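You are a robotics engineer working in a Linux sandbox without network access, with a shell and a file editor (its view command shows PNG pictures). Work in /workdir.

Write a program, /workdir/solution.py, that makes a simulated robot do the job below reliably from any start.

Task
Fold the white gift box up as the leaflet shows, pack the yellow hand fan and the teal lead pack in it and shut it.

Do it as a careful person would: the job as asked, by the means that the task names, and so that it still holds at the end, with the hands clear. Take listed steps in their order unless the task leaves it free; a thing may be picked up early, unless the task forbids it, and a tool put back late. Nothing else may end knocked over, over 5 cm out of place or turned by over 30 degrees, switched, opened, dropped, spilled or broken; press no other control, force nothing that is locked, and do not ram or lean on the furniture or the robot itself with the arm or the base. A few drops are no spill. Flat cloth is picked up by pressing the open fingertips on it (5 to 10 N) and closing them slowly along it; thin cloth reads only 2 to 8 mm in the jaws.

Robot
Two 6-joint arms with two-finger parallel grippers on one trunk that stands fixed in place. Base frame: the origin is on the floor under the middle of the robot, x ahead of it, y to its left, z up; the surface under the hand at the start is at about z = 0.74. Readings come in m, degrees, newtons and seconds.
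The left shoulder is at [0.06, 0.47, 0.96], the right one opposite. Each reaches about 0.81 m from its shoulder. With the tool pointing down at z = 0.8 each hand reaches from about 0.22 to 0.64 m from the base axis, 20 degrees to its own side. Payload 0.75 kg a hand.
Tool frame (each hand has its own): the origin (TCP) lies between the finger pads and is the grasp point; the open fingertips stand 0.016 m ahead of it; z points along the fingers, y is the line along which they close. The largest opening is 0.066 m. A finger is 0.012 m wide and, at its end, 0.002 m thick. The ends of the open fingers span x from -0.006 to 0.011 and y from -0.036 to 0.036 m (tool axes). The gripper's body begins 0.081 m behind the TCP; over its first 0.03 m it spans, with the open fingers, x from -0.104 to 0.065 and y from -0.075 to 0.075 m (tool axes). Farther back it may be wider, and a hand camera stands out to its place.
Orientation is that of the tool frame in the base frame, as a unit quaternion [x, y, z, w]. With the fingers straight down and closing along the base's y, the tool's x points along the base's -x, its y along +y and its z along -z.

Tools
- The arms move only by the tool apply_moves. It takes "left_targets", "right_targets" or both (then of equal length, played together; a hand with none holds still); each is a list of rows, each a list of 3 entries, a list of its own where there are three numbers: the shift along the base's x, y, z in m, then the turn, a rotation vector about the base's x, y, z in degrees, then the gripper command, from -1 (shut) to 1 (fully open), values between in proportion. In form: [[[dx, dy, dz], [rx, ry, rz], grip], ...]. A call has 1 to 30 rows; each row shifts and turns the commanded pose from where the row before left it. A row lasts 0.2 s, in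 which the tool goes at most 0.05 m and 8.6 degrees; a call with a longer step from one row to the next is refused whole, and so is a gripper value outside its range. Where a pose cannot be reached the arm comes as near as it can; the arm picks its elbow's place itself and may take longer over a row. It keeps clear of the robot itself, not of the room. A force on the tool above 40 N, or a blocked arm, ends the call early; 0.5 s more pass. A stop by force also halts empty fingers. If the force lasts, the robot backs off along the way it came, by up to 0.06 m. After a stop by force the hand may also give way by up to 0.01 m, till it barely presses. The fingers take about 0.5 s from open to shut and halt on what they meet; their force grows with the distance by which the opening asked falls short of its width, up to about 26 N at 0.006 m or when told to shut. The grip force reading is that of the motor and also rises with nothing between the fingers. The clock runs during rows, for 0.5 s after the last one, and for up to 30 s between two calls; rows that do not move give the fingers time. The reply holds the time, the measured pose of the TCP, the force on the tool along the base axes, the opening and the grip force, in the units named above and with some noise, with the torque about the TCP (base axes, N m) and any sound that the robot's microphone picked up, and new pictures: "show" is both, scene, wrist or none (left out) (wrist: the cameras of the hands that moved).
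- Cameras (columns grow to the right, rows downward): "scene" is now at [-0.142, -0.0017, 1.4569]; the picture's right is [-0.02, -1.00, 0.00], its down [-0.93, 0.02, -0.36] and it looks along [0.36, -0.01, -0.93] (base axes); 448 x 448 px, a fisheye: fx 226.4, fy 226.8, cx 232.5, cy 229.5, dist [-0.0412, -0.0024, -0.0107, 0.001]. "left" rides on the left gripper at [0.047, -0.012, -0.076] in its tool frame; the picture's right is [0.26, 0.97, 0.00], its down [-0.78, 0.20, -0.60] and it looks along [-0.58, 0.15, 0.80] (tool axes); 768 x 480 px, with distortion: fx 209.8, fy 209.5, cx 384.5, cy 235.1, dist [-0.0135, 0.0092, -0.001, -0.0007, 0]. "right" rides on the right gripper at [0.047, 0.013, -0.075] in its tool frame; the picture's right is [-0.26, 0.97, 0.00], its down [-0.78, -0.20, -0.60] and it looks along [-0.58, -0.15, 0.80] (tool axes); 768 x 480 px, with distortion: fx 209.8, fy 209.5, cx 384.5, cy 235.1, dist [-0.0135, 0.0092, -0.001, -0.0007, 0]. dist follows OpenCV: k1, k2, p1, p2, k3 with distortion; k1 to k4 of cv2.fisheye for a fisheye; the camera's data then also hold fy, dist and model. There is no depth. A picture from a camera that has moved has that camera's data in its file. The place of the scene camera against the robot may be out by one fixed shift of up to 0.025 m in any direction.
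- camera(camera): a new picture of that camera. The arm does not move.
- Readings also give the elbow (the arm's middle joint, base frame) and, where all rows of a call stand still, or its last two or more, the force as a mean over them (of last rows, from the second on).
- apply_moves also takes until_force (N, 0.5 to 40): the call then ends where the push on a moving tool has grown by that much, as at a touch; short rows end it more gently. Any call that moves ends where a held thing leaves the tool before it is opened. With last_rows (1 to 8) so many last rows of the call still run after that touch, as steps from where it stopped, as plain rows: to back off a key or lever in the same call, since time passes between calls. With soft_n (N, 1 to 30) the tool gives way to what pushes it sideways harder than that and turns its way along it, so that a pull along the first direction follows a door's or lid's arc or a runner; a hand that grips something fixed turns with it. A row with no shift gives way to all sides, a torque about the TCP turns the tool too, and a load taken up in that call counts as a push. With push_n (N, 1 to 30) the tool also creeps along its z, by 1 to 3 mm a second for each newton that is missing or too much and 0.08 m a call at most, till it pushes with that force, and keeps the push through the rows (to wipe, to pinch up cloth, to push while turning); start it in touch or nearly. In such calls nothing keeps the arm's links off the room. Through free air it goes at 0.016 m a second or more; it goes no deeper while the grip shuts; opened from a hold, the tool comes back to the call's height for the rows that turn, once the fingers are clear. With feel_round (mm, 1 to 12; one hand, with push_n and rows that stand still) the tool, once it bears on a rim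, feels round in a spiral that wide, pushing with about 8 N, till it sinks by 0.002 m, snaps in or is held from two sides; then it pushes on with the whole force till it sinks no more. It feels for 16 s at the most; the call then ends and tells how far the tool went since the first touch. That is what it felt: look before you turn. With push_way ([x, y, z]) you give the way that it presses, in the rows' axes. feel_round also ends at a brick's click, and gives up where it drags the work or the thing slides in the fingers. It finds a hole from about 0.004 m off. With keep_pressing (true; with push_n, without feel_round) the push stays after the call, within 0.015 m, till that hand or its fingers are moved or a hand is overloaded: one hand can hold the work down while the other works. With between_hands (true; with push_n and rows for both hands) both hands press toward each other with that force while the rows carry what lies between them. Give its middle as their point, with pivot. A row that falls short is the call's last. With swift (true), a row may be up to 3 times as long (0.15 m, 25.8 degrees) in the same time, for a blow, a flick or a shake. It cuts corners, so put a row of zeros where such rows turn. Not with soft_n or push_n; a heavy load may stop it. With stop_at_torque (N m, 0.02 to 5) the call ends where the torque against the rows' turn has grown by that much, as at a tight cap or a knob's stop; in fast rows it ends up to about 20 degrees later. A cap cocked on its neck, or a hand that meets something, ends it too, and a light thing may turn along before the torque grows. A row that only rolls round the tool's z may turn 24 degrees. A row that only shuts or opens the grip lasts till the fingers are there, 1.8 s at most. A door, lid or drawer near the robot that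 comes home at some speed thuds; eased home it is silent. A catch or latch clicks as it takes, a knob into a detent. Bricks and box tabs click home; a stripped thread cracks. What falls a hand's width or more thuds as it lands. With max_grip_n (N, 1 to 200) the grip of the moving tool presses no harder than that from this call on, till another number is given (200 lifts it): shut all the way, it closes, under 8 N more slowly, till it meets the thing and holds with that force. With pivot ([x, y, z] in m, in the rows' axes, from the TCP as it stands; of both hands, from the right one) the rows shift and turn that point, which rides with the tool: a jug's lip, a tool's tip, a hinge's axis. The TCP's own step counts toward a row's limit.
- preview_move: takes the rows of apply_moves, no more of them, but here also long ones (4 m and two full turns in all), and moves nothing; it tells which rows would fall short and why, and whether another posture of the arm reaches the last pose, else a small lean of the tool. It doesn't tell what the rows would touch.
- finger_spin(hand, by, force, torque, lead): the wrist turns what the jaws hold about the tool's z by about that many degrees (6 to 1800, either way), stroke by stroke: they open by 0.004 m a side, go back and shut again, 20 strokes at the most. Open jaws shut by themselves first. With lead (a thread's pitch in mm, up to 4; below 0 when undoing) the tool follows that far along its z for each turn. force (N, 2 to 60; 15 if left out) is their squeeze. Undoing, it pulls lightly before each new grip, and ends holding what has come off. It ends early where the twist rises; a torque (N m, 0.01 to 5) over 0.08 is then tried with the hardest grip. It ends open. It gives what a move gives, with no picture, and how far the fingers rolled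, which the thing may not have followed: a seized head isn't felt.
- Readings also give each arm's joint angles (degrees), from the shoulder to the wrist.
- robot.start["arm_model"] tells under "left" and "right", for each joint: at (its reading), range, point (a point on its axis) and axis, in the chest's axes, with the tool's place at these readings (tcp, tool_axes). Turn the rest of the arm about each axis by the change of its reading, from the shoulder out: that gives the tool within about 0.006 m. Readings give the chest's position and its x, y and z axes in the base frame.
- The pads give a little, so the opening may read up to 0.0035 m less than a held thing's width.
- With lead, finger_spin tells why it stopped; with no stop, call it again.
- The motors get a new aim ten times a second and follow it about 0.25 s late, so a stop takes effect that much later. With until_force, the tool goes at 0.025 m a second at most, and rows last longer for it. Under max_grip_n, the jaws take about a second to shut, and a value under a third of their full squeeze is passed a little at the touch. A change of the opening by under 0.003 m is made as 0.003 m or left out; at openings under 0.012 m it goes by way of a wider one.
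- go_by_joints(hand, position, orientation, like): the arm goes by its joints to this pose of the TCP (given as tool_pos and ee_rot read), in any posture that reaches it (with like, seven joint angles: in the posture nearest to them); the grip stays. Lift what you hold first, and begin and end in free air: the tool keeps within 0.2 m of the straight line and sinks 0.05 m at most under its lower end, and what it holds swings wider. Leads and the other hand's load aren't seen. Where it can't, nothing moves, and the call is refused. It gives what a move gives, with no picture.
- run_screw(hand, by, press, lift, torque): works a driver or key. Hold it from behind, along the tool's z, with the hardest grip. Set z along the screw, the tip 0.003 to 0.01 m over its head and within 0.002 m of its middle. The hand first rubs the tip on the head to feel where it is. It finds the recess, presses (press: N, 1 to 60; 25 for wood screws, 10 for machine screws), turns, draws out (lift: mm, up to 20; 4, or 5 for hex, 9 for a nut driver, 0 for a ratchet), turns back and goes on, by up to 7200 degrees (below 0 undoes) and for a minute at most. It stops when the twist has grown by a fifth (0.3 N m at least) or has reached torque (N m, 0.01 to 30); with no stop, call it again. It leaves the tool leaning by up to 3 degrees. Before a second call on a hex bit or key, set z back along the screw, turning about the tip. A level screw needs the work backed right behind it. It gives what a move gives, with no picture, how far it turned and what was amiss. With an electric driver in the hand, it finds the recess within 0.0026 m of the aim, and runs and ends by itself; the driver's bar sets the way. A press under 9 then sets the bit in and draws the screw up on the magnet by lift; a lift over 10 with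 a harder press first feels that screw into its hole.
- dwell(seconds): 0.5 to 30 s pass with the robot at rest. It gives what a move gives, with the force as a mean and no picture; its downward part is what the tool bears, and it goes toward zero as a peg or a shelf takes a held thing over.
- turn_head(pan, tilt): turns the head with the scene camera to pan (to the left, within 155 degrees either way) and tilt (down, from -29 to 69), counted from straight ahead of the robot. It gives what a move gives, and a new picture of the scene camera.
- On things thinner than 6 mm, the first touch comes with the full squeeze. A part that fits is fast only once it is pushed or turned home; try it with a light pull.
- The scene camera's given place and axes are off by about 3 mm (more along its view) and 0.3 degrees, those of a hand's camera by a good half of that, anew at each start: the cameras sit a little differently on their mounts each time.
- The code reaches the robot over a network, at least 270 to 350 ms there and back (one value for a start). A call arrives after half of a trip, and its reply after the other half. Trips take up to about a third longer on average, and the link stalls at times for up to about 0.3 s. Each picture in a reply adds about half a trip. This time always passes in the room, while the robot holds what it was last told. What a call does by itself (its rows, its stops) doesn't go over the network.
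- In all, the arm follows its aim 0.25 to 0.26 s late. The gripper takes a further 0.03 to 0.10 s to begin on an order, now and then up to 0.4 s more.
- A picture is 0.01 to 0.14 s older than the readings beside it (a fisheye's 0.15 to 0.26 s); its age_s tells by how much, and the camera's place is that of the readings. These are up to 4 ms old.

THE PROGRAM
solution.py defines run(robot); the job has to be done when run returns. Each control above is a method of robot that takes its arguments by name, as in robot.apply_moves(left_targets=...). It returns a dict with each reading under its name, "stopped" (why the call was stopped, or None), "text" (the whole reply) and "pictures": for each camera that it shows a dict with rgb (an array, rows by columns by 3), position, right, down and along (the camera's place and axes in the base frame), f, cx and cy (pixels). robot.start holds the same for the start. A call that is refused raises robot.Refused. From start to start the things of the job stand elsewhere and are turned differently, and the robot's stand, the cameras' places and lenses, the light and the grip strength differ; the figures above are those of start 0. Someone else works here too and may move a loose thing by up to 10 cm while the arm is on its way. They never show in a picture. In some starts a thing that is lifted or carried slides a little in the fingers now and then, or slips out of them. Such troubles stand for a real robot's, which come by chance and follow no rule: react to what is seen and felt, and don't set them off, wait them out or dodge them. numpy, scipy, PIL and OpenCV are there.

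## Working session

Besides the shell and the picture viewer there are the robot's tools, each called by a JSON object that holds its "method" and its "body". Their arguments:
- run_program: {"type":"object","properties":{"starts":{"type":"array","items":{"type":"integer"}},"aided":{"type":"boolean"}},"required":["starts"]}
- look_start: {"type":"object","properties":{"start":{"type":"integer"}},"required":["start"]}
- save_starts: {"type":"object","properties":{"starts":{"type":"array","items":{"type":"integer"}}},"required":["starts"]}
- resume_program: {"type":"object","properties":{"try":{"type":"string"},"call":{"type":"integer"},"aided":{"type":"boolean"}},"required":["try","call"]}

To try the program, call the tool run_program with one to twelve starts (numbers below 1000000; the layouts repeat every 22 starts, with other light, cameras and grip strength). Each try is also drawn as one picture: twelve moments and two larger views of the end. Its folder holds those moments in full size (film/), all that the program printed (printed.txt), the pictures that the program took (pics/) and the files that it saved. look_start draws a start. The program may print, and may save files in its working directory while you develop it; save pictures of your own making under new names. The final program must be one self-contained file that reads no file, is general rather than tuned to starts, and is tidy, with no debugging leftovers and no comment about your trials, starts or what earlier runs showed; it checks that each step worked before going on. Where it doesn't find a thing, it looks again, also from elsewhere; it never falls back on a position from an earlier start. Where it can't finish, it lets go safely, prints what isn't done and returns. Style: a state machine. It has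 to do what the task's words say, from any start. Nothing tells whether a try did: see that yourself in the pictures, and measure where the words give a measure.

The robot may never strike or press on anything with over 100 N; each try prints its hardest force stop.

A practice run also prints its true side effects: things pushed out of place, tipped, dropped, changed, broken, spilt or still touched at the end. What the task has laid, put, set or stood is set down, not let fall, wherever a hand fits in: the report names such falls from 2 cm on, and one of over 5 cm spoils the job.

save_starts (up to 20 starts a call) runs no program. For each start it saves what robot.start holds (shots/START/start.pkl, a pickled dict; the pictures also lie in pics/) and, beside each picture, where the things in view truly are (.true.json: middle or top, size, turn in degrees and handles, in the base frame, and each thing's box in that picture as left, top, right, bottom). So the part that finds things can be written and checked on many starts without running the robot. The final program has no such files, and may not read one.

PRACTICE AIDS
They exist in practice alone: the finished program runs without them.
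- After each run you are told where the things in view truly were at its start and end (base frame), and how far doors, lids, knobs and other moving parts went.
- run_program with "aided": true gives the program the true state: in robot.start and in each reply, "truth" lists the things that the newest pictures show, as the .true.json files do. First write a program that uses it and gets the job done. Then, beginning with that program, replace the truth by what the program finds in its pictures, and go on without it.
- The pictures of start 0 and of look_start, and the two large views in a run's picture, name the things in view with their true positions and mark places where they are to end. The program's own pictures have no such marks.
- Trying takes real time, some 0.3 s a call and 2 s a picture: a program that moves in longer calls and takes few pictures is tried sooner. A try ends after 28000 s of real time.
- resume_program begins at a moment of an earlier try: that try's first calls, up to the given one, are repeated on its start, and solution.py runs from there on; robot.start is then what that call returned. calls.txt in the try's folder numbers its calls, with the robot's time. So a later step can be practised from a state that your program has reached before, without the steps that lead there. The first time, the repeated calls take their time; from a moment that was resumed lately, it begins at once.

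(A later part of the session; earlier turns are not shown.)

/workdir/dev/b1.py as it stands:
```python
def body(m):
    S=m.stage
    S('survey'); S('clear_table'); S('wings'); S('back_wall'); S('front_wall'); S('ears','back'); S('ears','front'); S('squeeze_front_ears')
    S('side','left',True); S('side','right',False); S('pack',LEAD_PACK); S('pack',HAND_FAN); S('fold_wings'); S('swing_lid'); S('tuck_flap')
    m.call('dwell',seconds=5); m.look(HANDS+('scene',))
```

```bash
cd /workdir; ls; wc -l dev/p*_*.py dev/dbg.py dev/st.py dev/b1.py; cat mr; cat dev/p1_arm.py dev/p2_box.py
```

```text
__pycache__
all_left.png
all_scene.png
dev
dev_bak_065
dev_bak_072
geo.py
mk
mr
pics
runs
shots
solution.py
start0
tab.py
v.png
  122 dev/p1_arm.py
  118 dev/p2_box.py
  288 dev/p3_see.py
   98 dev/p3t_things.py
  184 dev/p4_move.py
  123 dev/p5_hands.py
  264 dev/p6_job.py
  135 dev/p7_pack.py
  119 dev/p8_lid.py
   73 dev/dbg.py
    1 dev/st.py
    5 dev/b1.py
 1530 total
#!/bin/bash
# mr BODY [RUN CALL] : build with the debug harness, optionally from a saved moment
cd /workdir/dev; ST=""
if [ -n "$2" ]; then python3 state.py $2 $3; ST=st.py; fi
../mk p[1-9]*_*.py $ST dbg.py $1.py
"""Fold the white gift box, pack the hand fan and the lead pack in it, and shut it."""
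import re
from functools import partial

import cv2
import numpy as np
from scipy.spatial.transform import Rotation

# ---------------------------------------------------------------- geometry and kinematics
# Lengths are in mm and angles in degrees throughout; only the robot's own calls use metres.

HANDS = ('left', 'right')
SIDE = {'left': 1, 'right': -1}
OTHER = {'left': 'right', 'right': 'left'}
TABLE = 740.0
TRUNK_X, TRUNK_Z = 180.0, 830.0             # the edge of the robot's trunk, which overhangs the table
UP = np.array([0.0, 0.0, 1.0])
TIP = np.array([2.5, 0.0, 16.0])            # middle of the shut fingertips in the tool frame
UPPER_ARM = np.array([59.55, 0.0, 300.0])
FOREARM, WRIST = 300.0, 199.8
SPIN_LIMIT = 172


def sin(a):
    return np.sin(np.radians(a))


def cos(a):
    return np.cos(np.radians(a))


def atan2(y, x):
    return np.degrees(np.arctan2(y, x))


def wrap(a):
    return (a + 180) % 360 - 180


def unit(v):
    v = np.asarray(v, float)
    return v / (np.linalg.norm(v, axis=-1, keepdims=True) + 1e-12)


def rot_x(a):
    return np.array([[1, 0, 0], [0, cos(a), -sin(a)], [0, sin(a), cos(a)]])


def rot_y(a):
    return np.array([[cos(a), 0, sin(a)], [0, 1, 0], [-sin(a), 0, cos(a)]])


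def rot_z(a):
    return np.array([[cos(a), -sin(a), 0], [sin(a), cos(a), 0], [0, 0, 1]])


def to_matrix(v):
    return Rotation.from_rotvec(v, degrees=True).as_matrix()


def to_vector(R):
    return Rotation.from_matrix(R).as_rotvec(degrees=True)


def tool_axes(along, closing):
    """Tool orientation with the fingers along one direction and closing as near as can be along another."""
    z = unit(along)
    y = unit(closing - z * np.dot(closing, z))
    return np.array([np.cross(y, z), y, z]).T


def shoulder(hand):
    return np.array([60.0, 470.0 * SIDE[hand], 960.0])


def chain(hand, q):
    """Elbow, wrist, tool orientation and the six joint axes."""
    s = SIDE[hand]
    waist = rot_z(-s * q[0])
    upper = waist @ rot_y(q[1])
    fore = upper @ rot_y(q[2])
    rolled = fore @ rot_z(-s * q[3])
    R = rolled @ rot_y(q[4]) @ rot_z(-s * q[5])
    elbow = shoulder(hand) + upper @ UPPER_ARM
    axes = [-s * UP, waist[:, 1], waist[:, 1], -s * fore[:, 2], rolled[:, 1], -s * R[:, 2]]
    return elbow, elbow + fore[:, 2] * FOREARM, R, axes


def forward(hand, q):
    _, wrist, R, _ = chain(hand, q)
    return wrist + R[:, 2] * WRIST, R


def inverse(hand, p, R, near=None):
    """Joint angles for a TCP pose, with the wrist bent as at `near` or else down; None if it is out of reach."""
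    s = SIDE[hand]
    w = p - R[:, 2] * WRIST - shoulder(hand)
    upper, offset = np.linalg.norm(UPPER_ARM), atan2(UPPER_ARM[0], UPPER_ARM[2])
    c = (w @ w - upper ** 2 - FOREARM ** 2) / (2 * upper * FOREARM)
    if abs(c) > 1:
        return None
    bend, waist = np.degrees(np.arccos(c)), atan2(w[1], w[0])
    lift = atan2(np.hypot(w[0], w[1]), w[2]) - atan2(FOREARM * sin(bend), upper + FOREARM * c) - offset
    M = (rot_z(waist) @ rot_y(lift + bend + offset)).T @ R
    pitch = np.degrees(np.arccos(np.clip(M[2, 2], -1, 1)))
    roll, spin = -s * atan2(M[1, 2], M[0, 2]), -s * atan2(M[2, 1], -M[2, 0])
    arm = [-s * waist, lift, bend + offset]
    postures = [np.array(arm + [roll, pitch, spin]), np.array(arm + [wrap(roll + 180), -pitch, wrap(spin + 180)])]
    return postures[0] if near is None else min(postures, key=lambda q: np.abs(wrap(q - near)).sum())


def motor_aim(hand, q, lean):
    """The aim under which the soft joints come to rest at q; lean (-1 to 1) is the way each one last turned."""
    elbow, wrist, R, axes = chain(hand, q)
    origins = [shoulder(hand)] * 2 + [elbow] + [wrist] * 3
    weights = (((origins[0] + elbow) / 2, 7.8, 2), ((elbow + wrist) / 2, 7.8, 3), (wrist + R[:, 2] * 80, 8.8, 6))
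    load = np.array([sum(axes[j] @ np.cross(at - origins[j], -UP) * n for at, n, upto in weights if j < upto)
                     for j in range(6)]) / 1000
    friction = np.array([0.11, 0.15 + 0.14 * abs(load[1]), 0.33, 0.13, 0.23, 0.18])
    return q + friction * lean - load * [0, 0.19, 0.13, 0.6, 0.3, 0]


# ---------------------------------------------------------------- the box
# Box frame: origin under the middle of the floor, x toward the lid, y to the left.

CARD = 1.5
HALF_W, HALF_L, HEIGHT = 53.5, 118.2, 75.0


def _panels():
    """name -> (parent, point on the hinge, way the flat panel runs from the hinge, outline)."""
    def both(half):
        return half + [(x, -y) for x, y in half[::-1]]

    ear = [(126.5, 116), (124.5, 139), (112.5, 164), (58, 164), (55.3, 160), (55.3, 116)]
    wing = [(229, 110), (204, 175.5), (175, 175.5), (158, 165), (146, 152), (136, 137), (131, 123), (129.5, 110)]
    panels = {
        'floor': (None, (0, 0), (0, 0), both([(-53.5, 118.2), (53.5, 118.2)])),
        'front': ('floor', (-53.5, 0), (-1, 0), both([(-128.5, 116), (-53.5, 116)])),
        'back': ('floor', (53.5, 0), (1, 0), both([(53.5, 116), (128.5, 116)])),
        'lid': ('back', (128.5, 0), (1, 0), both([(128.5, 110), (233, 110)])),
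        'flap': ('lid', (233, 0), (1, 0), both([(233, 106.5), (281, 106.5), (296, 100), (302.5, 85)])),
    }
    for hand, s in SIDE.items():
        for name, parent, y, outline in (
                ('front ear', 'front', 116, [(-x, y) for x, y in ear]),
                ('back ear', 'back', 116, ear),
                ('wing', 'lid', 110, wing),
                ('outer', 'floor', 118.2, [(-54, 118.2), (-54, 193.3), (54, 193.3), (54, 118.2)]),
                ('top', hand + ' outer', 193.3, [(-51.5, 193.3), (-51.5, 198), (51.5, 198), (51.5, 193.3)]),
                ('inner', hand + ' top', 198, [(-51, 198), (-48.5, 271.5), (48.5, 271.5), (51, 198)])):
            panels[hand + ' ' + name] = (parent, (0, s * y), (0, s), [(x, s * y) for x, y in outline])
    return {name: (parent, np.array([*hinge, 0.0]), np.array([*out, 0.0]), np.array(outline, float))
            for name, (parent, hinge, out, outline) in panels.items()}


PANELS = _panels()
NAMES = list(PANELS)
FOLDS = NAMES[1:]


def _edge_samples():
    """Points along the panels' edges: panel number, place, outward direction and whether it is a cut edge."""
    rows = []
    for i, (parent, hinge, out, outline) in enumerate(PANELS.values()):
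        children = [p for p in PANELS.values() if p[0] == NAMES[i]]
        for a, b in zip(outline, np.roll(outline, -1, axis=0)):
            length = np.linalg.norm(b - a)
            normal = unit([b[1] - a[1], a[0] - b[0]])
            normal *= np.sign(normal @ (a - outline.mean(0)))
            if length < 10:
                continue
            for t in np.arange(3, length - 2, 5) / length:
                at = a + t * (b - a)
                crease = any(abs((at - h[:2]) @ o[:2]) < 0.5 and o.any() for _, h, o, _ in children + [PANELS[NAMES[i]]])
                notch = at[0] < -128 and abs(at[1]) < 12
                tab = abs(at[1]) > 271 and 17 < abs(at[0]) < 39
                if not notch and not tab:
                    rows.append((i, *at, *normal, not crease))
    rows = np.array(rows)
    flat = np.zeros((len(rows), 1))
    return rows[:, 0].astype(int), np.c_[rows[:, 1:3], flat], np.c_[rows[:, 3:5], flat], rows[:, 5] > 0


EDGE_PANEL, EDGE_AT, EDGE_OUT, EDGE_CUT = _edge_samples()


def lineage(name):
    return [name] + lineage(PANELS[name][0]) if name else []


CARRIES = np.array([[fold in lineage(name) for fold in FOLDS] for name in NAMES])


class Box:
    """Where the box lies (x, y, yaw) and how far each crease is folded."""

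    def __init__(self, place, folds=None):
        self.place = np.array(place, float)
        self.folds = dict(folds or dict.fromkeys(FOLDS, 0.0))

    def copy(self):
        return Box(self.place, self.folds)

    @property
    def axes(self):
        return rot_z(self.place[2])

    def point(self, x, y, z):
        return self.axes @ [x, y, z] + [self.place[0], self.place[1], TABLE]

    def local(self, p):
        return (p - self.point(0, 0, 0)) @ self.axes

    def frames(self):
        """name -> (R, t) that takes a point of the flat blank's middle plane to the room."""
        frames = {'floor': (self.axes, self.point(0, 0, CARD / 2))}
        for name in FOLDS:
            parent, hinge, out, _ = PANELS[name]
            R, t = frames[parent]
            turn = (rot_y(-out[0] * self.folds[name]) if out[0] else rot_x(out[1] * self.folds[name]))
            frames[name] = (R @ turn, t + R @ (hinge - turn @ hinge))
        return frames


def first_hit(frames, origin, through):
    """How far each ray from origin goes till it meets card, as a share of the way to its point `through`."""
    nearest = np.full(len(through), np.inf)
    for name, (R, t) in frames.items():
        start, way = (origin - t) @ R, (through - origin) @ R
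        share = -start[2] / np.where(np.abs(way[:, 2]) < 1e-9, 1e-9, way[:, 2])
        at = start[:2] + share[:, None] * way[:, :2]
        outline = PANELS[name][3]
        side = np.roll(outline, -1, axis=0) - outline
        cross = side[:, 0] * (at[:, 1:] - outline[:, 1]) - side[:, 1] * (at[:, :1] - outline[:, 0])
        inside = ((cross >= 0).all(1) | (cross <= 0).all(1)) & (share > 0)
        nearest = np.where(inside, np.minimum(nearest, share), nearest)
    return nearest
```

```bash
cd /workdir; cat dev/p3_see.py dev/p3t_things.py
```

```text
# ---------------------------------------------------------------- seeing

def is_mat(c):
    return (c[..., 1] > 1.3 * c[..., 0] + 3) & (c[..., 1] > 1.02 * c[..., 2]) & (c[..., 0] < 95)


def is_card(c, mat):
    """Without colour, and lighter than the robot's own grey, going by how light the mat is."""
    return (c[..., 0] > 0.78 * c[..., 1]) & (c[..., 2] > 0.68 * c[..., 1]) & (c[..., 1] > 0.78 * mat[1])


class View:
    """One picture, with the camera's pose as it was read and as it is reckoned to be."""

    def __init__(self, name, reply):
        picture = reply['pictures'][name]
        self.name, self.lens = name, picture
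        self.rgb = cv2.GaussianBlur(np.asarray(picture['rgb'], np.float32), (0, 0), 0.7)
        u, _, v = np.linalg.svd(np.array([picture['right'], picture['down'], picture['along']]).T)
        self.read = (np.array(picture['position']) * 1000, u @ v)
        self.at, self.axes = self.read
        self.joints = joint_readings(reply, name) if name in HANDS else None
        self.slack = np.zeros(6)
        mat = self.rgb[is_mat(self.rgb)]
        self.mat = np.median(mat, axis=0) if len(mat) > 500 else np.array([40.0, 90.0, 65.0])

    def corrected(self, error):
        """The camera's pose, given the errors of the joints' zeros and of its mount."""
        at, axes = self.read
        if self.joints is None:
            return at + error[:3], to_matrix(error[3:]) @ axes
        p0, R0 = forward(self.name, self.joints)
        p, R = forward(self.name, self.joints + error[:6])
        return p + R @ ((at - p0) @ R0 + error[6:9]), R @ to_matrix(error[9:]) @ R0.T @ axes

    def locate(self, error):
        at, axes = self.corrected(error)
        self.at, self.axes = at + self.slack[:3], to_matrix(self.slack[3:]) @ axes

    def pixels(self, points):
        return self.through_lens((np.asarray(points) - self.at) @ self.axes)

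    def through_lens(self, q):
        d = self.lens['dist']
        if self.lens['model'] == 'fisheye':
            r = np.hypot(q[..., 0], q[..., 1]) + 1e-9
            angle = np.arctan2(r, q[..., 2])
            k = angle * np.polyval([d[3], d[2], d[1], d[0], 1], angle ** 2) / r
            x, y = q[..., 0] * k, q[..., 1] * k
        else:
            depth = np.maximum(q[..., 2], 0.01)
            a, b = q[..., 0] / depth, q[..., 1] / depth
            r2 = np.minimum(a * a + b * b, 9)
            k = np.polyval([d[4], d[1], d[0], 1], r2)
            x = a * k + 2 * d[2] * a * b + d[3] * (r2 + 2 * a * a)
            y = b * k + d[2] * (r2 + 2 * b * b) + 2 * d[3] * a * b
        return np.stack([self.lens['cx'] + self.lens['f'] * x, self.lens['cy'] + self.lens['fy'] * y], -1)

    def colours(self, pixels):
        pixels = np.clip(pixels, -50, 2000).astype(np.float32)
        return cv2.remap(self.rgb, pixels[..., 0], pixels[..., 1], cv2.INTER_LINEAR)

    def from_above(self, xs, ys, height):
        x, y = np.meshgrid(xs, ys, indexing='ij')
        return self.colours(self.pixels(np.stack([x, y, np.full_like(x, TABLE + height)], -1)))


def joint_readings(reply, hand):
    return np.array(reply[hand + '_joint angles'])[[0, 1, 3, 4, 5, 6]]


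def find_blank(view):
    """Rough place of the flat blank in a picture of the scene camera, or None."""
    step, reach = 4.0, 85
    xs, ys = np.arange(-200, 1000, step), np.arange(-700, 700, step)
    top = view.from_above(xs, ys, CARD)
    mat = is_mat(top)
    card = is_card(top, view.mat) & (cv2.blur(mat.astype(np.float32), (61, 61)) > 0.03)
    evidence = card.astype(np.float32) - mat
    best = (0.45, None)
    for yaw in range(-180, 180, 3):
        shape = np.zeros((2 * reach + 1, 2 * reach + 1), np.uint8)
        for *_, outline in PANELS.values():
            cv2.fillPoly(shape, [np.round((outline @ rot_z(yaw)[:2, :2].T)[:, ::-1] / step + reach).astype(np.int32)], 1)
        pattern = 2.0 * shape - cv2.dilate(shape, np.ones((13, 13)))
        score = cv2.matchTemplate(evidence, pattern.astype(np.float32), cv2.TM_CCORR) / np.abs(pattern).sum()
        i, j = np.unravel_index(score.argmax(), score.shape)
        if score[i, j] > best[0]:
            best = (score[i, j], Box([xs[i + reach], ys[j + reach], yaw]))
    return best[1]


def fingertip_pixels(views):
    """The near corners of the two open fingertips, from several pictures of one hand's camera."""
    view = views[0]
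    lightest = np.max([v.rgb[..., 1] for v in views], axis=0)
    found = []
    for s in (1, -1):
        guess = np.round(fingertip_guess(view, s, np.zeros(12))).astype(int)
        patch = lightest[guess[1] - 16:guess[1] + 17, guess[0] - 16:guess[0] + 17]
        patch = cv2.resize(patch, None, fx=4, fy=4, interpolation=cv2.INTER_LINEAR)
        dark, light = np.percentile(patch, (4, 70))
        v, u = np.nonzero(patch < (dark + light) / 2)
        outward = (-0.7 * s, -0.7) if s * SIDE[view.name] < 0 else (-0.25 * s, -0.97)
        k = np.argmax(u * outward[0] + v * outward[1])
        clear = light > 2.2 * dark and 4 < u[k] < 128 and 4 < v[k] < 128
        found.append(guess - 16 + (np.array([u[k], v[k]]) + 0.5) / 4 - 0.5 if clear else None)
    return found


def fingertip_guess(view, s, error):
    p, R = forward(view.name, view.joints + error[:6])
    at, axes = view.corrected(error)
    return view.through_lens((p + R @ [8.5, 33.0 * s, 16.0] - at) @ axes)


def model_edges(view, frames):
    """The edge samples in view: their numbers, places, pixels, pixel normals, and whether card lies behind."""
    R = np.array([frames[name][0] for name in NAMES])[EDGE_PANEL]
    at = np.einsum('nij,nj->ni', R, EDGE_AT) + np.array([frames[name][1] for name in NAMES])[EDGE_PANEL]
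    out, face = np.einsum('nij,nj->ni', R, EDGE_OUT), R[:, :, 2]
    facing = (face * unit(view.at - at)).sum(1)
    at = at + face * np.sign(facing)[:, None] * CARD / 2
    pixel = view.pixels(at)
    along = unit(view.pixels(at + np.cross(face, out)) - pixel)
    normal = view.pixels(at + out) - pixel
    normal = unit(normal - along * (normal * along).sum(1)[:, None])
    height, width = view.rgb.shape[:2]
    distance = np.linalg.norm(at - view.at, axis=1)
    seen = ((np.abs(facing) > 0.12) & ((at - view.at) @ view.axes[:, 2] > 0.3 * distance)
            & (pixel > 4).all(1) & (pixel < [width - 5, height - 5]).all(1))
    k = np.nonzero(seen)[0]
    aside = unit(out[k] - unit(at[k] - view.at) * (out[k] * unit(at[k] - view.at)).sum(1)[:, None]) * 3
    hidden = first_hit(frames, view.at, at[k]) < 1 - 8 / distance[k]
    behind = first_hit(frames, view.at, at[k] + aside) < np.inf
    k, behind = k[~hidden], behind[~hidden]
    return k, at[k], pixel[k], normal[k], behind


def match_edges(view, frames, reach):
    """For each edge sample, where the picture shows the edge: number, place, normal and miss in pixels."""
    k, at, pixel, normal, behind = model_edges(view, frames)
    k, at, pixel, normal = k[~behind], at[~behind], pixel[~behind], normal[~behind]
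    if not len(k):
        return k, at, normal, np.zeros(0)
    steps = np.arange(-reach - 4, reach + 4.1, 0.5)
    profile = view.colours(pixel[:, None] + steps[:, None] * normal[:, None])
    drop = profile[:, 6:-10, 0] - profile[:, 10:-6, 0]
    drop *= is_card(profile[:, :-16], view.mat) & is_mat(profile[:, 16:])
    rows, best = np.arange(len(k)), drop.argmax(1)
    good = (drop[rows, best] > 15) & (best > 0) & (best < drop.shape[1] - 1)
    best = np.clip(best, 1, drop.shape[1] - 2)
    a, b, c = drop[rows, best - 1], drop[rows, best], drop[rows, best + 1]
    miss = steps[8:-8][best] + 0.25 * (a - c) / np.minimum(a - 2 * b + c, -1e-6) * ((a > 0) & (c > 0))
    return k[good], at[good], normal[good], miss[good]


class Sight:
    """Fits the box model to pictures, and learns on the way how far the arms and cameras are out."""

    PRIOR = {'left': [1.5, 1.5, 1.5, 3, 3, 3, 2, 2, 2, 0.25, 0.25, 0.25], 'scene': [15, 15, 15, 0.3, 0.3, 0.3]}
    PRIOR['right'] = PRIOR['left']
    SLACK = np.array([0.7, 0.7, 0.7, 0.12, 0.12, 0.12])

    def __init__(self):
        self.error = {name: np.zeros(len(prior)) for name, prior in self.PRIOR.items()}
        self.fingertips = {}

    def _camera_slope(self, view):
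        """How the camera's pose changes with each error."""
        error = self.error[view.name]
        at, axes = view.corrected(error)
        moved = [view.corrected(error + 0.01 * e) for e in np.eye(len(error))]
        return np.array([np.r_[a - at, to_vector(R @ axes.T)] for a, R in moved]).T / 0.01

    def _fingertip_rows(self, hand):
        view, found = self.fingertips[hand]
        error = self.error[hand]
        for s, pixel in zip((1, -1), found):
            if pixel is not None:
                guess = fingertip_guess(view, s, error)
                yield np.array([fingertip_guess(view, s, error + 0.01 * e) - guess for e in np.eye(12)]).T / 0.01, pixel - guess

    def fit(self, views, box, reaches, place_doubt=(30, 30, 10), fold_doubt=None, learn=False):
        """Moves box onto the pictures. Gives the edge points that agree, per panel."""
        start, fold_doubt = box.copy(), fold_doubt or {}
        names = list(self.PRIOR) if learn else []
        doubt = [place_doubt, [fold_doubt.get(name, 0.01) for name in FOLDS]]
        doubt += [self.PRIOR[name] for name in names] + [self.SLACK] * len(views)
        ends = np.cumsum([len(d) for d in doubt])
        span = [slice(end - len(d), end) for end, d in zip(ends, doubt)]
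        weight = 1 / np.concatenate(doubt) ** 2
        for reach in reaches:
            off = [box.place - start.place, [box.folds[name] - start.folds[name] for name in FOLDS]]
            off = np.concatenate(off + [self.error[name] for name in names] + [v.slack for v in views])
            frames, slopes, misses, panels = box.frames(), [], [], []
            for view, own in zip(views, span[-len(views):]):
                view.locate(self.error[view.name])
                k, at, normal, miss = match_edges(view, frames, reach)
                pixel = view.pixels(at)
                shift = np.stack([((view.pixels(at + 0.1 * e) - pixel) * normal).sum(1) / 0.1 for e in np.eye(3)], 1)

                def turn(centre):
                    return np.radians(np.cross(at - centre, shift))

                slope = np.zeros((len(k), len(off)))
                slope[:, :3] = np.c_[shift[:, :2], turn(box.point(0, 0, 0))[:, 2]]
                for j, name in enumerate(FOLDS):
                    R, t = frames[name]
                    axis = R @ np.cross(PANELS[name][2], UP)
                    slope[:, 3 + j] = turn(R @ PANELS[name][1] + t) @ axis * CARRIES[EDGE_PANEL[k], j]
                slope[:, own] = -np.c_[shift, turn(view.at)]
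                if learn:
                    slope[:, span[2 + names.index(view.name)]] = slope[:, own] @ self._camera_slope(view)
                slopes.append(slope), misses.append(miss), panels.append(EDGE_PANEL[k])
            slope, miss, panels = np.vstack(slopes), np.concatenate(misses), np.concatenate(panels)
            fixed, pull = np.diag(weight), -weight * off
            for hand in self.fingertips if learn else ():
                block = span[2 + names.index(hand)]
                for rows, gap in self._fingertip_rows(hand):
                    fixed[block, block] += rows.T @ rows / 0.7 ** 2
                    pull[block] += rows.T @ gap / 0.7 ** 2
            step = np.zeros(len(off))
            for scale in np.geomspace(reach, max(reach / 8, 0.6), 6):
                trust = 1 / (1 + ((miss - slope @ step) / scale) ** 2) ** 2
                step = np.linalg.solve(fixed + (slope.T * trust) @ slope, pull + slope.T @ (trust * miss))
            box.place += step[:3]
            for name, change in zip(FOLDS, step[span[1]]):
                box.folds[name] += change
            for name, block in zip(names, span[2:]):
                self.error[name] = self.error[name] + step[block]
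            for view, own in zip(views, span[-len(views):]):
                view.slack = view.slack + step[own]
        for view in views:
            view.locate(self.error[view.name])
        agree = panels[np.abs(miss - slope @ step) < 1.2]
        return {name: int((agree == i).sum()) for i, name in enumerate(NAMES)}


class Outlines:
    """What is card and what is mat, as each camera sees it on the table's plane; compared with the shadows that a box would cast there."""

    STEP = 3.0
    XS, YS = np.arange(170, 590, STEP), np.arange(-480, 480, STEP)

    def __init__(self, views):
        self.views, self.evidence = views, []
        for view in views:
            top = view.from_above(self.XS, self.YS, 0)
            clear_of_trunk = (self.XS > 245) | (view.at[0] > TRUNK_X)
            self.evidence.append((is_card(top, view.mat) & clear_of_trunk[:, None]).astype(np.int8) - is_mat(top))

    def shadows(self, box):
        corners = [PANELS[name][3] @ R[:, :2].T + t for name, (R, t) in box.frames().items()]
        points, ends = np.vstack(corners), np.cumsum([len(c) for c in corners])
        for view in self.views:
            cast = view.at + (points - view.at) * (view.at[2] - TABLE) / np.maximum(view.at[2] - points[:, 2:], 20)
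            cells = np.round((cast[:, 1::-1] - [self.YS[0], self.XS[0]]) * 16 / self.STEP).astype(np.int32)
            shadow = np.zeros((len(self.XS), len(self.YS)), np.uint8)
            for panel in np.split(cells, ends[:-1]):
                cv2.fillConvexPoly(shadow, panel, 1, shift=4)
            yield shadow

    def score(self, box):
        return sum(int(evidence[shadow > 0].sum()) for evidence, shadow in zip(self.evidence, self.shadows(box)))

    def misfit(self, box):
        """The area (square cm) of mat well within the shadows, and of card well outside them."""
        rim = np.ones((5, 5), np.uint8)
        wrong = sum((evidence[cv2.erode(shadow, rim) > 0] < 0).sum() + (evidence[cv2.dilate(shadow, rim) == 0] > 0).sum()
                    for evidence, shadow in zip(self.evidence, self.shadows(box)))
        return wrong * self.STEP ** 2 / 100

    def search(self, box, place_doubt, fold_doubt):
        """The box whose shadows fit best, by drawing ever closer round the best of many guesses."""
        def guess(values):
            return Box(values[:3], {**box.folds, **dict(zip(fold_doubt, values[3:]))})

        start = np.array([*box.place, *(box.folds[name] for name in fold_doubt)])
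        doubt, random = np.array([*place_doubt, *fold_doubt.values()], float), np.random.default_rng(0)
        middle, spread = start, np.diag(doubt ** 2)
        for _ in range(12):
            guesses = [middle, *random.multivariate_normal(middle, spread, 30 + 12 * len(start))]
            best = np.array(sorted(guesses, key=lambda v: self.score(guess(v)) - 12 * np.sum(((v - start) / doubt) ** 2))[-len(guesses) // 6:])
            middle, spread = best.mean(0), 0.6 * np.cov(best.T) + 0.15 * spread + 0.25 * (best - middle).T @ (best - middle) / len(best)
        return guess(middle)


# ---------------------------------------------------------------- the things to pack
# A thing's frame: origin on the table under its middle, x along it (the fan's toward the end of its handle).

def is_yellow(c):
    """Colours here are relative to the mat's."""
    return (c[..., 0] > 1.7 * c[..., 1]) & (c[..., 2] < 0.88 * c[..., 1]) & (c[..., 1] > 0.55)


def is_teal(c):
    red, blue = c[..., 0] / (c[..., 1] + 0.01) - 1, c[..., 2] / (c[..., 1] + 0.01) - 1
    return (blue > 0.14) & (blue < 0.45) & (blue > 0.5 * red) & (red > 0.05) & (c[..., 1] > 0.9)


def block(*ends):
    """Corners of a block from its ends, each as x, half width, bottom and top."""
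    return np.array([(x, y, z) for x, half, *heights in ends for y in (-half, half) for z in heights], float)


def drum(centre, tilt, *rings):
    """Points round a drum from its rings, each as height along the axis and radius."""
    a = np.arange(0, 360, 20)
    return np.vstack([np.c_[r * cos(a), r * sin(a), np.full(len(a), h)] for h, r in rings]) @ rot_y(tilt).T + centre


class Thing:
    """Colour, convex parts, how it is gripped, and where (x, y, yaw), how high and how canted it is set in the box."""

    def __init__(self, name, colour, parts, grip, width, tilt, yaws, bed, prop, cant, clear):
        self.name, self.colour, self.parts, self.clear = name, colour, parts, clear
        self.grip, self.width, self.tilt, self.yaws = np.array(grip, float), width, tilt, yaws
        self.bed, self.prop, self.cant = bed, prop, cant

    def solids(self, place):
        return [part @ rot_z(place[2]).T + [place[0], place[1], TABLE] for part in self.parts]


LEAD_PACK = Thing('lead pack', is_teal, [block((-45, 12, 0, 22), (45, 12, 0, 22))],
                  grip=(0, 0, 7), width=23, tilt=10, yaws=(0, 180), bed=(2, 56, 180), prop=3, cant=(-14, 0, 0), clear=320)
HAND_FAN = Thing('hand fan', is_yellow, [drum((-58.6, 0, 33.5), 13, (-27.5, 27), (27.5, 30)), block((-32, 16, 12, 42), (78, 16, 0, 25))],
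                 grip=(-4, 0, 14), width=33, tilt=10, yaws=(0,), bed=(-2, 0, 90), prop=8, cant=(0, -11, 0), clear=400)
THINGS = (LEAD_PACK, HAND_FAN)
TABLE_XS, TABLE_YS = np.arange(170, 680, 3.0), np.arange(-660, 660, 3.0)


def evidence_for(thing, view):
    """For each pixel: 1 where it has the thing's colour, -1 where it is mat, else 0."""
    return np.where(thing.colour(view.rgb / view.mat), 1, -1.0 * is_mat(view.rgb)).astype(np.float32)


def outline_score(thing, place, view, evidence):
    """The evidence within the thing's outline at that place, and the outline's area, in pixels."""
    hulls = [view.pixels(solid) for solid in thing.solids(place)]
    corner = np.floor(np.vstack(hulls).min(0)) - 1
    size = np.clip(np.ceil(np.vstack(hulls).max(0)) + 2 - corner, 1, 600).astype(int)
    zoom = int(np.clip(240 // size.max(), 1, 6))
    mask = np.zeros(size[::-1] * zoom, np.uint8)
    for hull in hulls:
        points = np.clip(((hull - corner + 0.5) * zoom - 0.5) * 16, -20000, 20000).astype(np.int32)
        cv2.fillConvexPoly(mask, cv2.convexHull(points), 1, shift=4)
    mask = cv2.resize(mask.astype(np.float32), tuple(size), interpolation=cv2.INTER_AREA)
    window = cv2.warpAffine(evidence, np.c_[np.eye(2), -corner], tuple(size), flags=cv2.INTER_NEAREST)
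    return float((mask * window).sum()), float(mask.sum())


def find_thing(thing, view, near=None):
    """Place (x, y, yaw) of a thing in a picture, or None; with near, it is sought within 150 mm of that place."""
    evidence = evidence_for(thing, view)
    x, y = np.meshgrid(TABLE_XS, TABLE_YS, indexing='ij')
    pixels = view.pixels(np.stack([x, y, np.full_like(x, TABLE + 20)], -1))
    blob = cv2.remap(evidence, *np.moveaxis(np.clip(pixels, -50, 2000).astype(np.float32), -1, 0), cv2.INTER_NEAREST) > 0
    if near is not None:
        blob &= np.hypot(x - near[0], y - near[1]) < 240
    _, labels = cv2.connectedComponents(cv2.dilate(blob.astype(np.uint8), np.ones((5, 5))))
    sizes = np.bincount(labels[blob], minlength=1)
    if sizes.max() < 40:
        return None
    points = np.c_[x[blob], y[blob]][labels[blob] == sizes.argmax()]

    def score(place):
        return outline_score(thing, place, view, evidence)[0]

    starts = sorted((np.array([*points.mean(0), yaw]) for yaw in range(0, 360 // len(thing.yaws), 20)), key=score)
    fits = []
    for place in starts[-5:]:
        best = score(place)
        for size in (12, 6, 3, 1.5, 0.7):
            for _ in range(10):
                steps = np.vstack([rot_z(place[2]).T * [1, 1, 0.8], [[-sin(place[2]), cos(place[2]), turn] for turn in (1, -1)]]) * size
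                tries = [place + step for step in np.vstack([steps, -steps])]
                scores = list(map(score, tries))
                if max(scores) <= best:
                    break
                best, place = max(scores), tries[int(np.argmax(scores))]
        fits.append((best, place))
    best, place = max(fits, key=lambda fit: fit[0])
    return place if best > 0.3 * outline_score(thing, place, view, evidence)[1] else None
```

```bash
cd /workdir; cat dev/p4_move.py dev/p5_hands.py
```

```text
# ---------------------------------------------------------------- moving

class Trouble(Exception):
    """A step did not go as it should."""


class Pose:
    """Middle of the fingertips, tool axes, opening of the jaws, and the force that the tips are to exert."""

    def __init__(self, tip, axes, gap=0.0, force=(0, 0, 0)):
        self.tip, self.axes, self.gap, self.force = np.array(tip, float), axes, gap, np.array(force, float)

    def but(self, by=(0, 0, 0), **changes):
        pose = Pose(**{**vars(self), **changes})
        pose.tip = pose.tip + by
        return pose

    def turned(self, centre, vector):
        R = to_matrix(vector)
        return Pose(centre + R @ (self.tip - centre), R @ self.axes, self.gap, R @ self.force)

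    def toward(self, goal, share):
        turn = to_matrix(to_vector(goal.axes @ self.axes.T) * share)
        return Pose(self.tip + (goal.tip - self.tip) * share, turn @ self.axes,
                    self.gap + (goal.gap - self.gap) * share, self.force + (goal.force - self.force) * share)

    def joints(self, hand, near=None):
        return inverse(hand, self.tip - self.axes @ TIP, self.axes, near)


def levers(hand, q):
    """Torque about each joint (N m) for each newton at the fingertips."""
    elbow, wrist, R, axes = chain(hand, q)
    tip = wrist + R @ (TIP + [0, 0, WRIST])
    return np.cross(axes, tip - np.array([shoulder(hand)] * 2 + [elbow] + [wrist] * 3)) / 1000


class Arms:
    """Moves the fingertips to true poses, allowing for the soft joints and the errors of their readings."""

    STIFFNESS = np.radians([43, 265, 227, 10, 37, 10])      # N m a degree
    FRICTION = np.array([0.1, 4.6, 1.3, 0.04, 0.15, 0.04])  # N m

    def __init__(self, robot):
        self.robot, self.reply, self.sight = robot, robot.start, Sight()
        self.aim, self.goal, self.lean, self.clicks = {}, {}, {}, 0
        self.trim = {hand: np.zeros(6) for hand in HANDS}
        for hand in HANDS:
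            self.take_over(hand, self.gap(hand))

    def call(self, control, **arguments):
        reply = getattr(self.robot, control)(**arguments)
        self.reply = {**self.reply, 'pictures': {}, **reply}
        self.clicks += sum(line.count('click') for line in reply['text'].splitlines() if line.startswith('heard'))
        return self.reply

    def read_pose(self, hand):
        return np.array(self.reply[hand + '_tool_pos']) * 1000, Rotation.from_quat(self.reply[hand + '_ee_rot']).as_matrix()

    def offsets(self, hand):
        return self.sight.error[hand][:6]

    def joints(self, hand):
        q = joint_readings(self.reply, hand)
        exact = inverse(hand, *self.read_pose(hand), q)
        return (q if exact is None or np.abs(exact - q).max() > 2 else exact) + self.offsets(hand)

    def gap(self, hand):
        return self.reply[hand + '_width'] * 1000

    def pose(self, hand):
        p, R = forward(hand, self.joints(hand))
        return Pose(p + R @ TIP, R, self.gap(hand))

    def felt(self, hand):
        """The force that the fingertips exert, from how far the joints have given way."""
        q = self.joints(hand) - self.offsets(hand)
        aim = inverse(hand, *self.aim[hand], q)
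        torque = (aim - self.trim[hand] - motor_aim(hand, q, self.lean[hand])) * self.STIFFNESS
        return np.linalg.lstsq(levers(hand, q) / self.FRICTION[:, None], torque / self.FRICTION, rcond=None)[0]

    def take_over(self, hand, gap):
        self.aim[hand], self.goal[hand], self.lean[hand] = self.read_pose(hand), self.pose(hand).but(gap=gap), np.zeros(6)

    def solve(self, hand, pose, near):
        """The joint angles for a pose that are next to `near`, with the wrist's spin kept off its stop."""
        q = pose.joints(hand, near)
        if q is None:
            raise Trouble(f'the {hand} hand cannot reach {pose.tip.round()}')
        q[5] = np.clip(near[5] + wrap(q[5] - near[5]), *(self.offsets(hand)[5] + np.array([-1, 1]) * SPIN_LIMIT))
        return q

    def goal_joints(self, hand):
        return self.solve(hand, self.goal[hand], self.joints(hand))

    def jump(self, hand, pose):
        """Goes to a pose by the joints, which also puts the robot's aim and ours in step again."""
        q = self.solve(hand, pose, self.joints(hand))
        self.aim[hand] = p, R = self._aim(hand, pose, q)
        self.call('go_by_joints', hand=hand, position=(p / 1000).tolist(), orientation=Rotation.from_matrix(R).as_quat().tolist(),
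                  like=np.insert(q - self.offsets(hand), 2, 0).tolist())
        self.goal[hand] = pose

    def _aim(self, hand, pose, q):
        aim = motor_aim(hand, q - self.offsets(hand), self.lean[hand]) + self.trim[hand]
        return forward(hand, aim + levers(hand, q) @ pose.force / self.STIFFNESS)

    def _row(self, hand, pose, q):
        """The row that takes the aim on to pose, and the joints there."""
        after = self.solve(hand, pose, q)
        self.lean[hand] = np.clip(self.lean[hand] + (after - q) / 0.04, -1, 1)
        p, R = self._aim(hand, pose, after)
        shift, turn = p - self.aim[hand][0], to_vector(R @ self.aim[hand][1].T)
        if np.linalg.norm(shift) + np.linalg.norm(turn) < 1e-6:
            shift, turn = np.zeros(3), np.zeros(3)
        share = min(1, 49 / (np.linalg.norm(shift) + 1e-9), 8.5 / (np.linalg.norm(turn) + 1e-9))
        self.aim[hand] = (self.aim[hand][0] + shift * share, to_matrix(turn * share) @ self.aim[hand][1])
        return [(shift * share / 1000).tolist(), (turn * share).tolist(), float(np.clip(pose.gap / 33 - 1, -1, 1))], after

    def _steps(self, paths, step, turn):
        """The poses of each hand from row to row."""
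        paths = {hand: [self.goal[hand]] + (path if isinstance(path, list) else [path]) for hand, path in paths.items()}
        steps = []
        for i in range(1, max(map(len, paths.values()))):
            legs = {hand: (path[min(i, len(path)) - 1], path[min(i, len(path) - 1)]) for hand, path in paths.items()}
            count = 1 + int(max(max(np.linalg.norm(b.tip - a.tip) / step, np.linalg.norm(b.force - a.force) / 4,
                                    np.linalg.norm(to_vector(b.axes @ a.axes.T)) / turn) for a, b in legs.values()) - 1e-6)
            steps += [{hand: a.toward(b, k / count) for hand, (a, b) in legs.items()} for k in range(1, count + 1)]
        return steps

    def move(self, paths, step=30, turn=7, rest=0, show='none', sliding=False, **options):
        """Takes each hand in paths through its poses, by at most step mm and turn degrees in 0.2 s.

        One jolt on the way is borne with. With sliding, card may also slip out of the jaws."""
        steps, jolts = self._steps(paths, step, turn), 0
        steps += steps[-1:] * rest
        while steps:
            targets = {}
            for hand in paths:
                q, targets[hand + '_targets'] = self.goal_joints(hand), []
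                for poses in steps[:30]:
                    row, q = self._row(hand, poses[hand], q)
                    targets[hand + '_targets'].append(row)
                    self.goal[hand] = poses[hand]
            self.call('apply_moves', show=show if len(steps) <= 30 else 'none', **targets, **options)
            why = self.reply['stopped'] or ('a pose is out of reach' if 'out of reach' in self.reply['text'] else '')
            if not why:
                steps = steps[30:]
                continue
            self.recover(paths)
            jolts += 'force' in why
            row = re.search(r'row (\d+)', why)
            if not row or not (sliding if 'left the tool' in why else 'force' in why and jolts < 2):
                raise Trouble(why)
            steps = steps[min(int(row.group(1)), len(steps) - 1):]

    def recover(self, moved):
        """After a stop, which makes both arms go slack: those that moved stay put, the other takes up its goal again."""
        goals = {hand: self.pose(hand).but(gap=self.goal[hand].gap) if hand in moved else self.goal[hand] for hand in HANDS}
        for hand in sorted(HANDS, key=lambda hand: hand in moved):
            self.jump(hand, goals[hand])

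    def shortfall(self, hand):
        return self.goal_joints(hand) - self.joints(hand)

    def settle(self, *hands):
        """In free air: nudges the joints that friction has caught off their goal, and learns what they still fall short by."""
        caught = [hand for hand in hands if np.linalg.norm(self.goal[hand].tip - self.pose(hand).tip) > 3]
        for hand in caught:
            short = self.shortfall(hand)
            self.lean[hand] = np.where(np.abs(short) > 0.12, np.sign(short), self.lean[hand])
        if caught:
            self.move({hand: self.goal[hand] for hand in caught}, rest=2)
        for hand in hands:
            self.trim[hand] = self.trim[hand] + 0.7 * np.clip(self.shortfall(hand), -0.5, 0.5)

    def view(self, camera):
        if camera not in self.reply['pictures']:
            self.call('camera', camera=camera)
        view = View(camera, self.reply)
        view.locate(self.sight.error[camera])
        return view


# ---------------------------------------------------------------- working on the box
# Places and directions are given in the box's frame for the left hand, and mirrored for the right.

X, Y = np.array([1.0, 0.0, 0.0]), np.array([0.0, 1.0, 0.0])
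OPEN = 66.0


def lean(inward=0, ahead=0):
    """The way the fingers point: down, but turned toward the other hand and toward the lid."""
    return rot_x(-inward) @ rot_y(-ahead) @ -UP


def arc(hinge, out, angle, radius):
    """The point at that radius on a panel that lay along `out` and has been folded up by angle."""
    return hinge + (out * cos(angle) + UP * sin(angle)) * radius


def stretched(hand, pose):
    q = pose.joints(hand)
    return q is None or q[2] < 34 or q[1] > 66


def within_reach(hand, pose, least=0, about=None):
    """The pose with the hand leaning back toward the shoulder as far as the arm needs, if need be about one axis only."""
    axis = unit(np.cross(UP, shoulder(hand) - pose.tip))
    axis = axis if about is None else about * np.sign(about @ axis)
    poses = [pose.but(axes=to_matrix(axis * angle) @ pose.axes) for angle in range(least, 36)]
    return next((near for near in poses if not stretched(hand, near)), poses[-1])


class Hands(Arms):
    """Poses and small moves at the box."""

    def __init__(self, robot):
        super().__init__(robot)
        self.box, self.places = None, {}
        self.headroom = 120.0

    def mirror(self, hand):
        return self.box.axes * [1, SIDE[hand], 1]

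    def local(self, hand, point):
        return self.box.local(point) * [1, SIDE[hand], 1]

    def at(self, hand, point, along=-UP, closing=Y, gap=0, finger=0, force=(0, 0, 0), frame=None):
        """A pose with the point between the fingertips, or at the one on the side `finger` (1 or -1) of closing."""
        R, origin = frame or (self.box.axes, self.box.point(0, 0, 0))
        M = R * [1, SIDE[hand], 1]
        axes = tool_axes(M @ along, M @ closing * SIDE[hand])
        return Pose(origin + M @ point - axes[:, 1] * SIDE[hand] * finger * gap / 2, axes, gap, self.mirror(hand) @ force)

    def overhead(self, hand, pose):
        """The pose raised over everything on the table, and drawn in as far as the arm needs."""
        pose = pose.but(tip=[*pose.tip[:2], max(pose.tip[2], TABLE + self.headroom)], force=(0, 0, 0))
        nearer = (pose.but(unit(shoulder(hand) - pose.tip) * [mm, mm, 0]) for mm in range(0, 300, 8))
        return next((near for near in nearer if not stretched(hand, near)), pose)

    def travel(self, goals):
        """Takes each hand up, across by its joints, and down to its goal."""
        paths = {}
        for hand, goal in goals.items():
            ends = [self.overhead(hand, pose) for pose in (self.goal[hand], goal)]
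            a, b = (pose.joints(hand) for pose in ends)
            paths[hand] = [ends[0]]
            for share in np.linspace(0, 1, 5)[1:]:
                p, R = forward(hand, a + (b - a) * share)
                paths[hand].append(self.overhead(hand, Pose(p + R @ TIP, R, goal.gap)))
            paths[hand].append(goal)
        self.move(paths, step=45, turn=8.3)
        self.settle(*goals)

    def aside(self, hand):
        """A pose out of the other hand's way, with the box in the camera's view."""
        x, y, _ = self.box.place
        frame = (np.eye(3), np.array([x, y if y * SIDE[hand] > 0 else 0, TABLE]))
        return self.at(hand, [10, 200, self.headroom + 20], lean(10), Y - 0.15 * X, OPEN, frame=frame)

    def hold(self, hand, pose, brace=(0, 0, 0)):
        """Presses the box on the table with the shut fingertips; brace is a side force against the other hand's."""
        self.travel({hand: pose.but(8 * UP)})
        self.move({hand: [pose, pose.but(force=-13 * UP), pose.but(force=self.mirror(hand) @ brace - 13 * UP)]}, step=4)

    def let_go(self, hand):
        """Lifts a hand that holds the box down and takes it aside."""
        pose = self.pose(hand).but(gap=self.goal[hand].gap)
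        self.move({hand: [pose, pose.but(15 * UP), self.overhead(hand, pose)]})
        self.travel({hand: self.aside(hand)})

    def scoop(self, hand, hinge, out, length, tilt=8, depth=24, firm=1.0):
        """Lifts a flat panel by its edge with the pad of one open finger, and pinches it upright.

        Gives a maker of poses for that finger on the panel's arc. A try that slips leaves the edge a
        little raised, which gives the next one a better purchase."""
        def finger(angle, radius, push=0, down=0, gap=OPEN, tilt=tilt):
            force = -arc(0, out, angle, push * firm) - down * UP
            pose = self.at(hand, arc(centre, out, angle, radius), -arc(0, out, 90 - tilt, 1), out, gap, 1, force)
            return within_reach(hand, pose, about=pose.axes[:, 1])

        for _ in range(4):
            centre = np.array([*hinge, 0.0])
            self.travel({hand: finger(0, length + 3.5).but(8 * UP)})
            self.move({hand: [finger(0, length + 3.5), finger(0, length + 3.5, down=2.5), finger(0, length, 4, 2)]}, step=4, rest=2)
            pose = self.pose(hand)
            touch = self.local(hand, pose.tip + pose.axes[:, 1] * SIDE[hand] * OPEN / 2) - centre
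            self.note('edge', touch)
            centre = centre + touch @ UP * UP + np.clip(touch @ out - length, -2, 2) * out
            self.move({hand: [finger(0, length, 3.5, 1)] + [finger(angle, length, 3) for angle in (0, 3, 15, 27, 39, 51, 63)]})
            self.move({hand: [finger(72, length - 4), finger(80, length - 24), finger(83, length - depth, gap=26)]}, step=10, rest=1)
            self.move({hand: finger(87, length - depth, gap=0, tilt=3)}, step=10, rest=3)
            if self.gap(hand) > 0.4:
                return finger
            self.note('MISSED')
        raise Trouble(f'the {hand} hand could not lift a panel off the table')

    def look(self, cameras, doubt=None, place=(20, 20, 8)):
        """Fits the box's place, and the folds named in doubt, to new pictures."""
        views = [self.view(camera) for camera in cameras]
        return self.sight.fit(views, self.box, (25, 15, 8, 4, 3), place, doubt)

    def note(self, *what):
        pass
```

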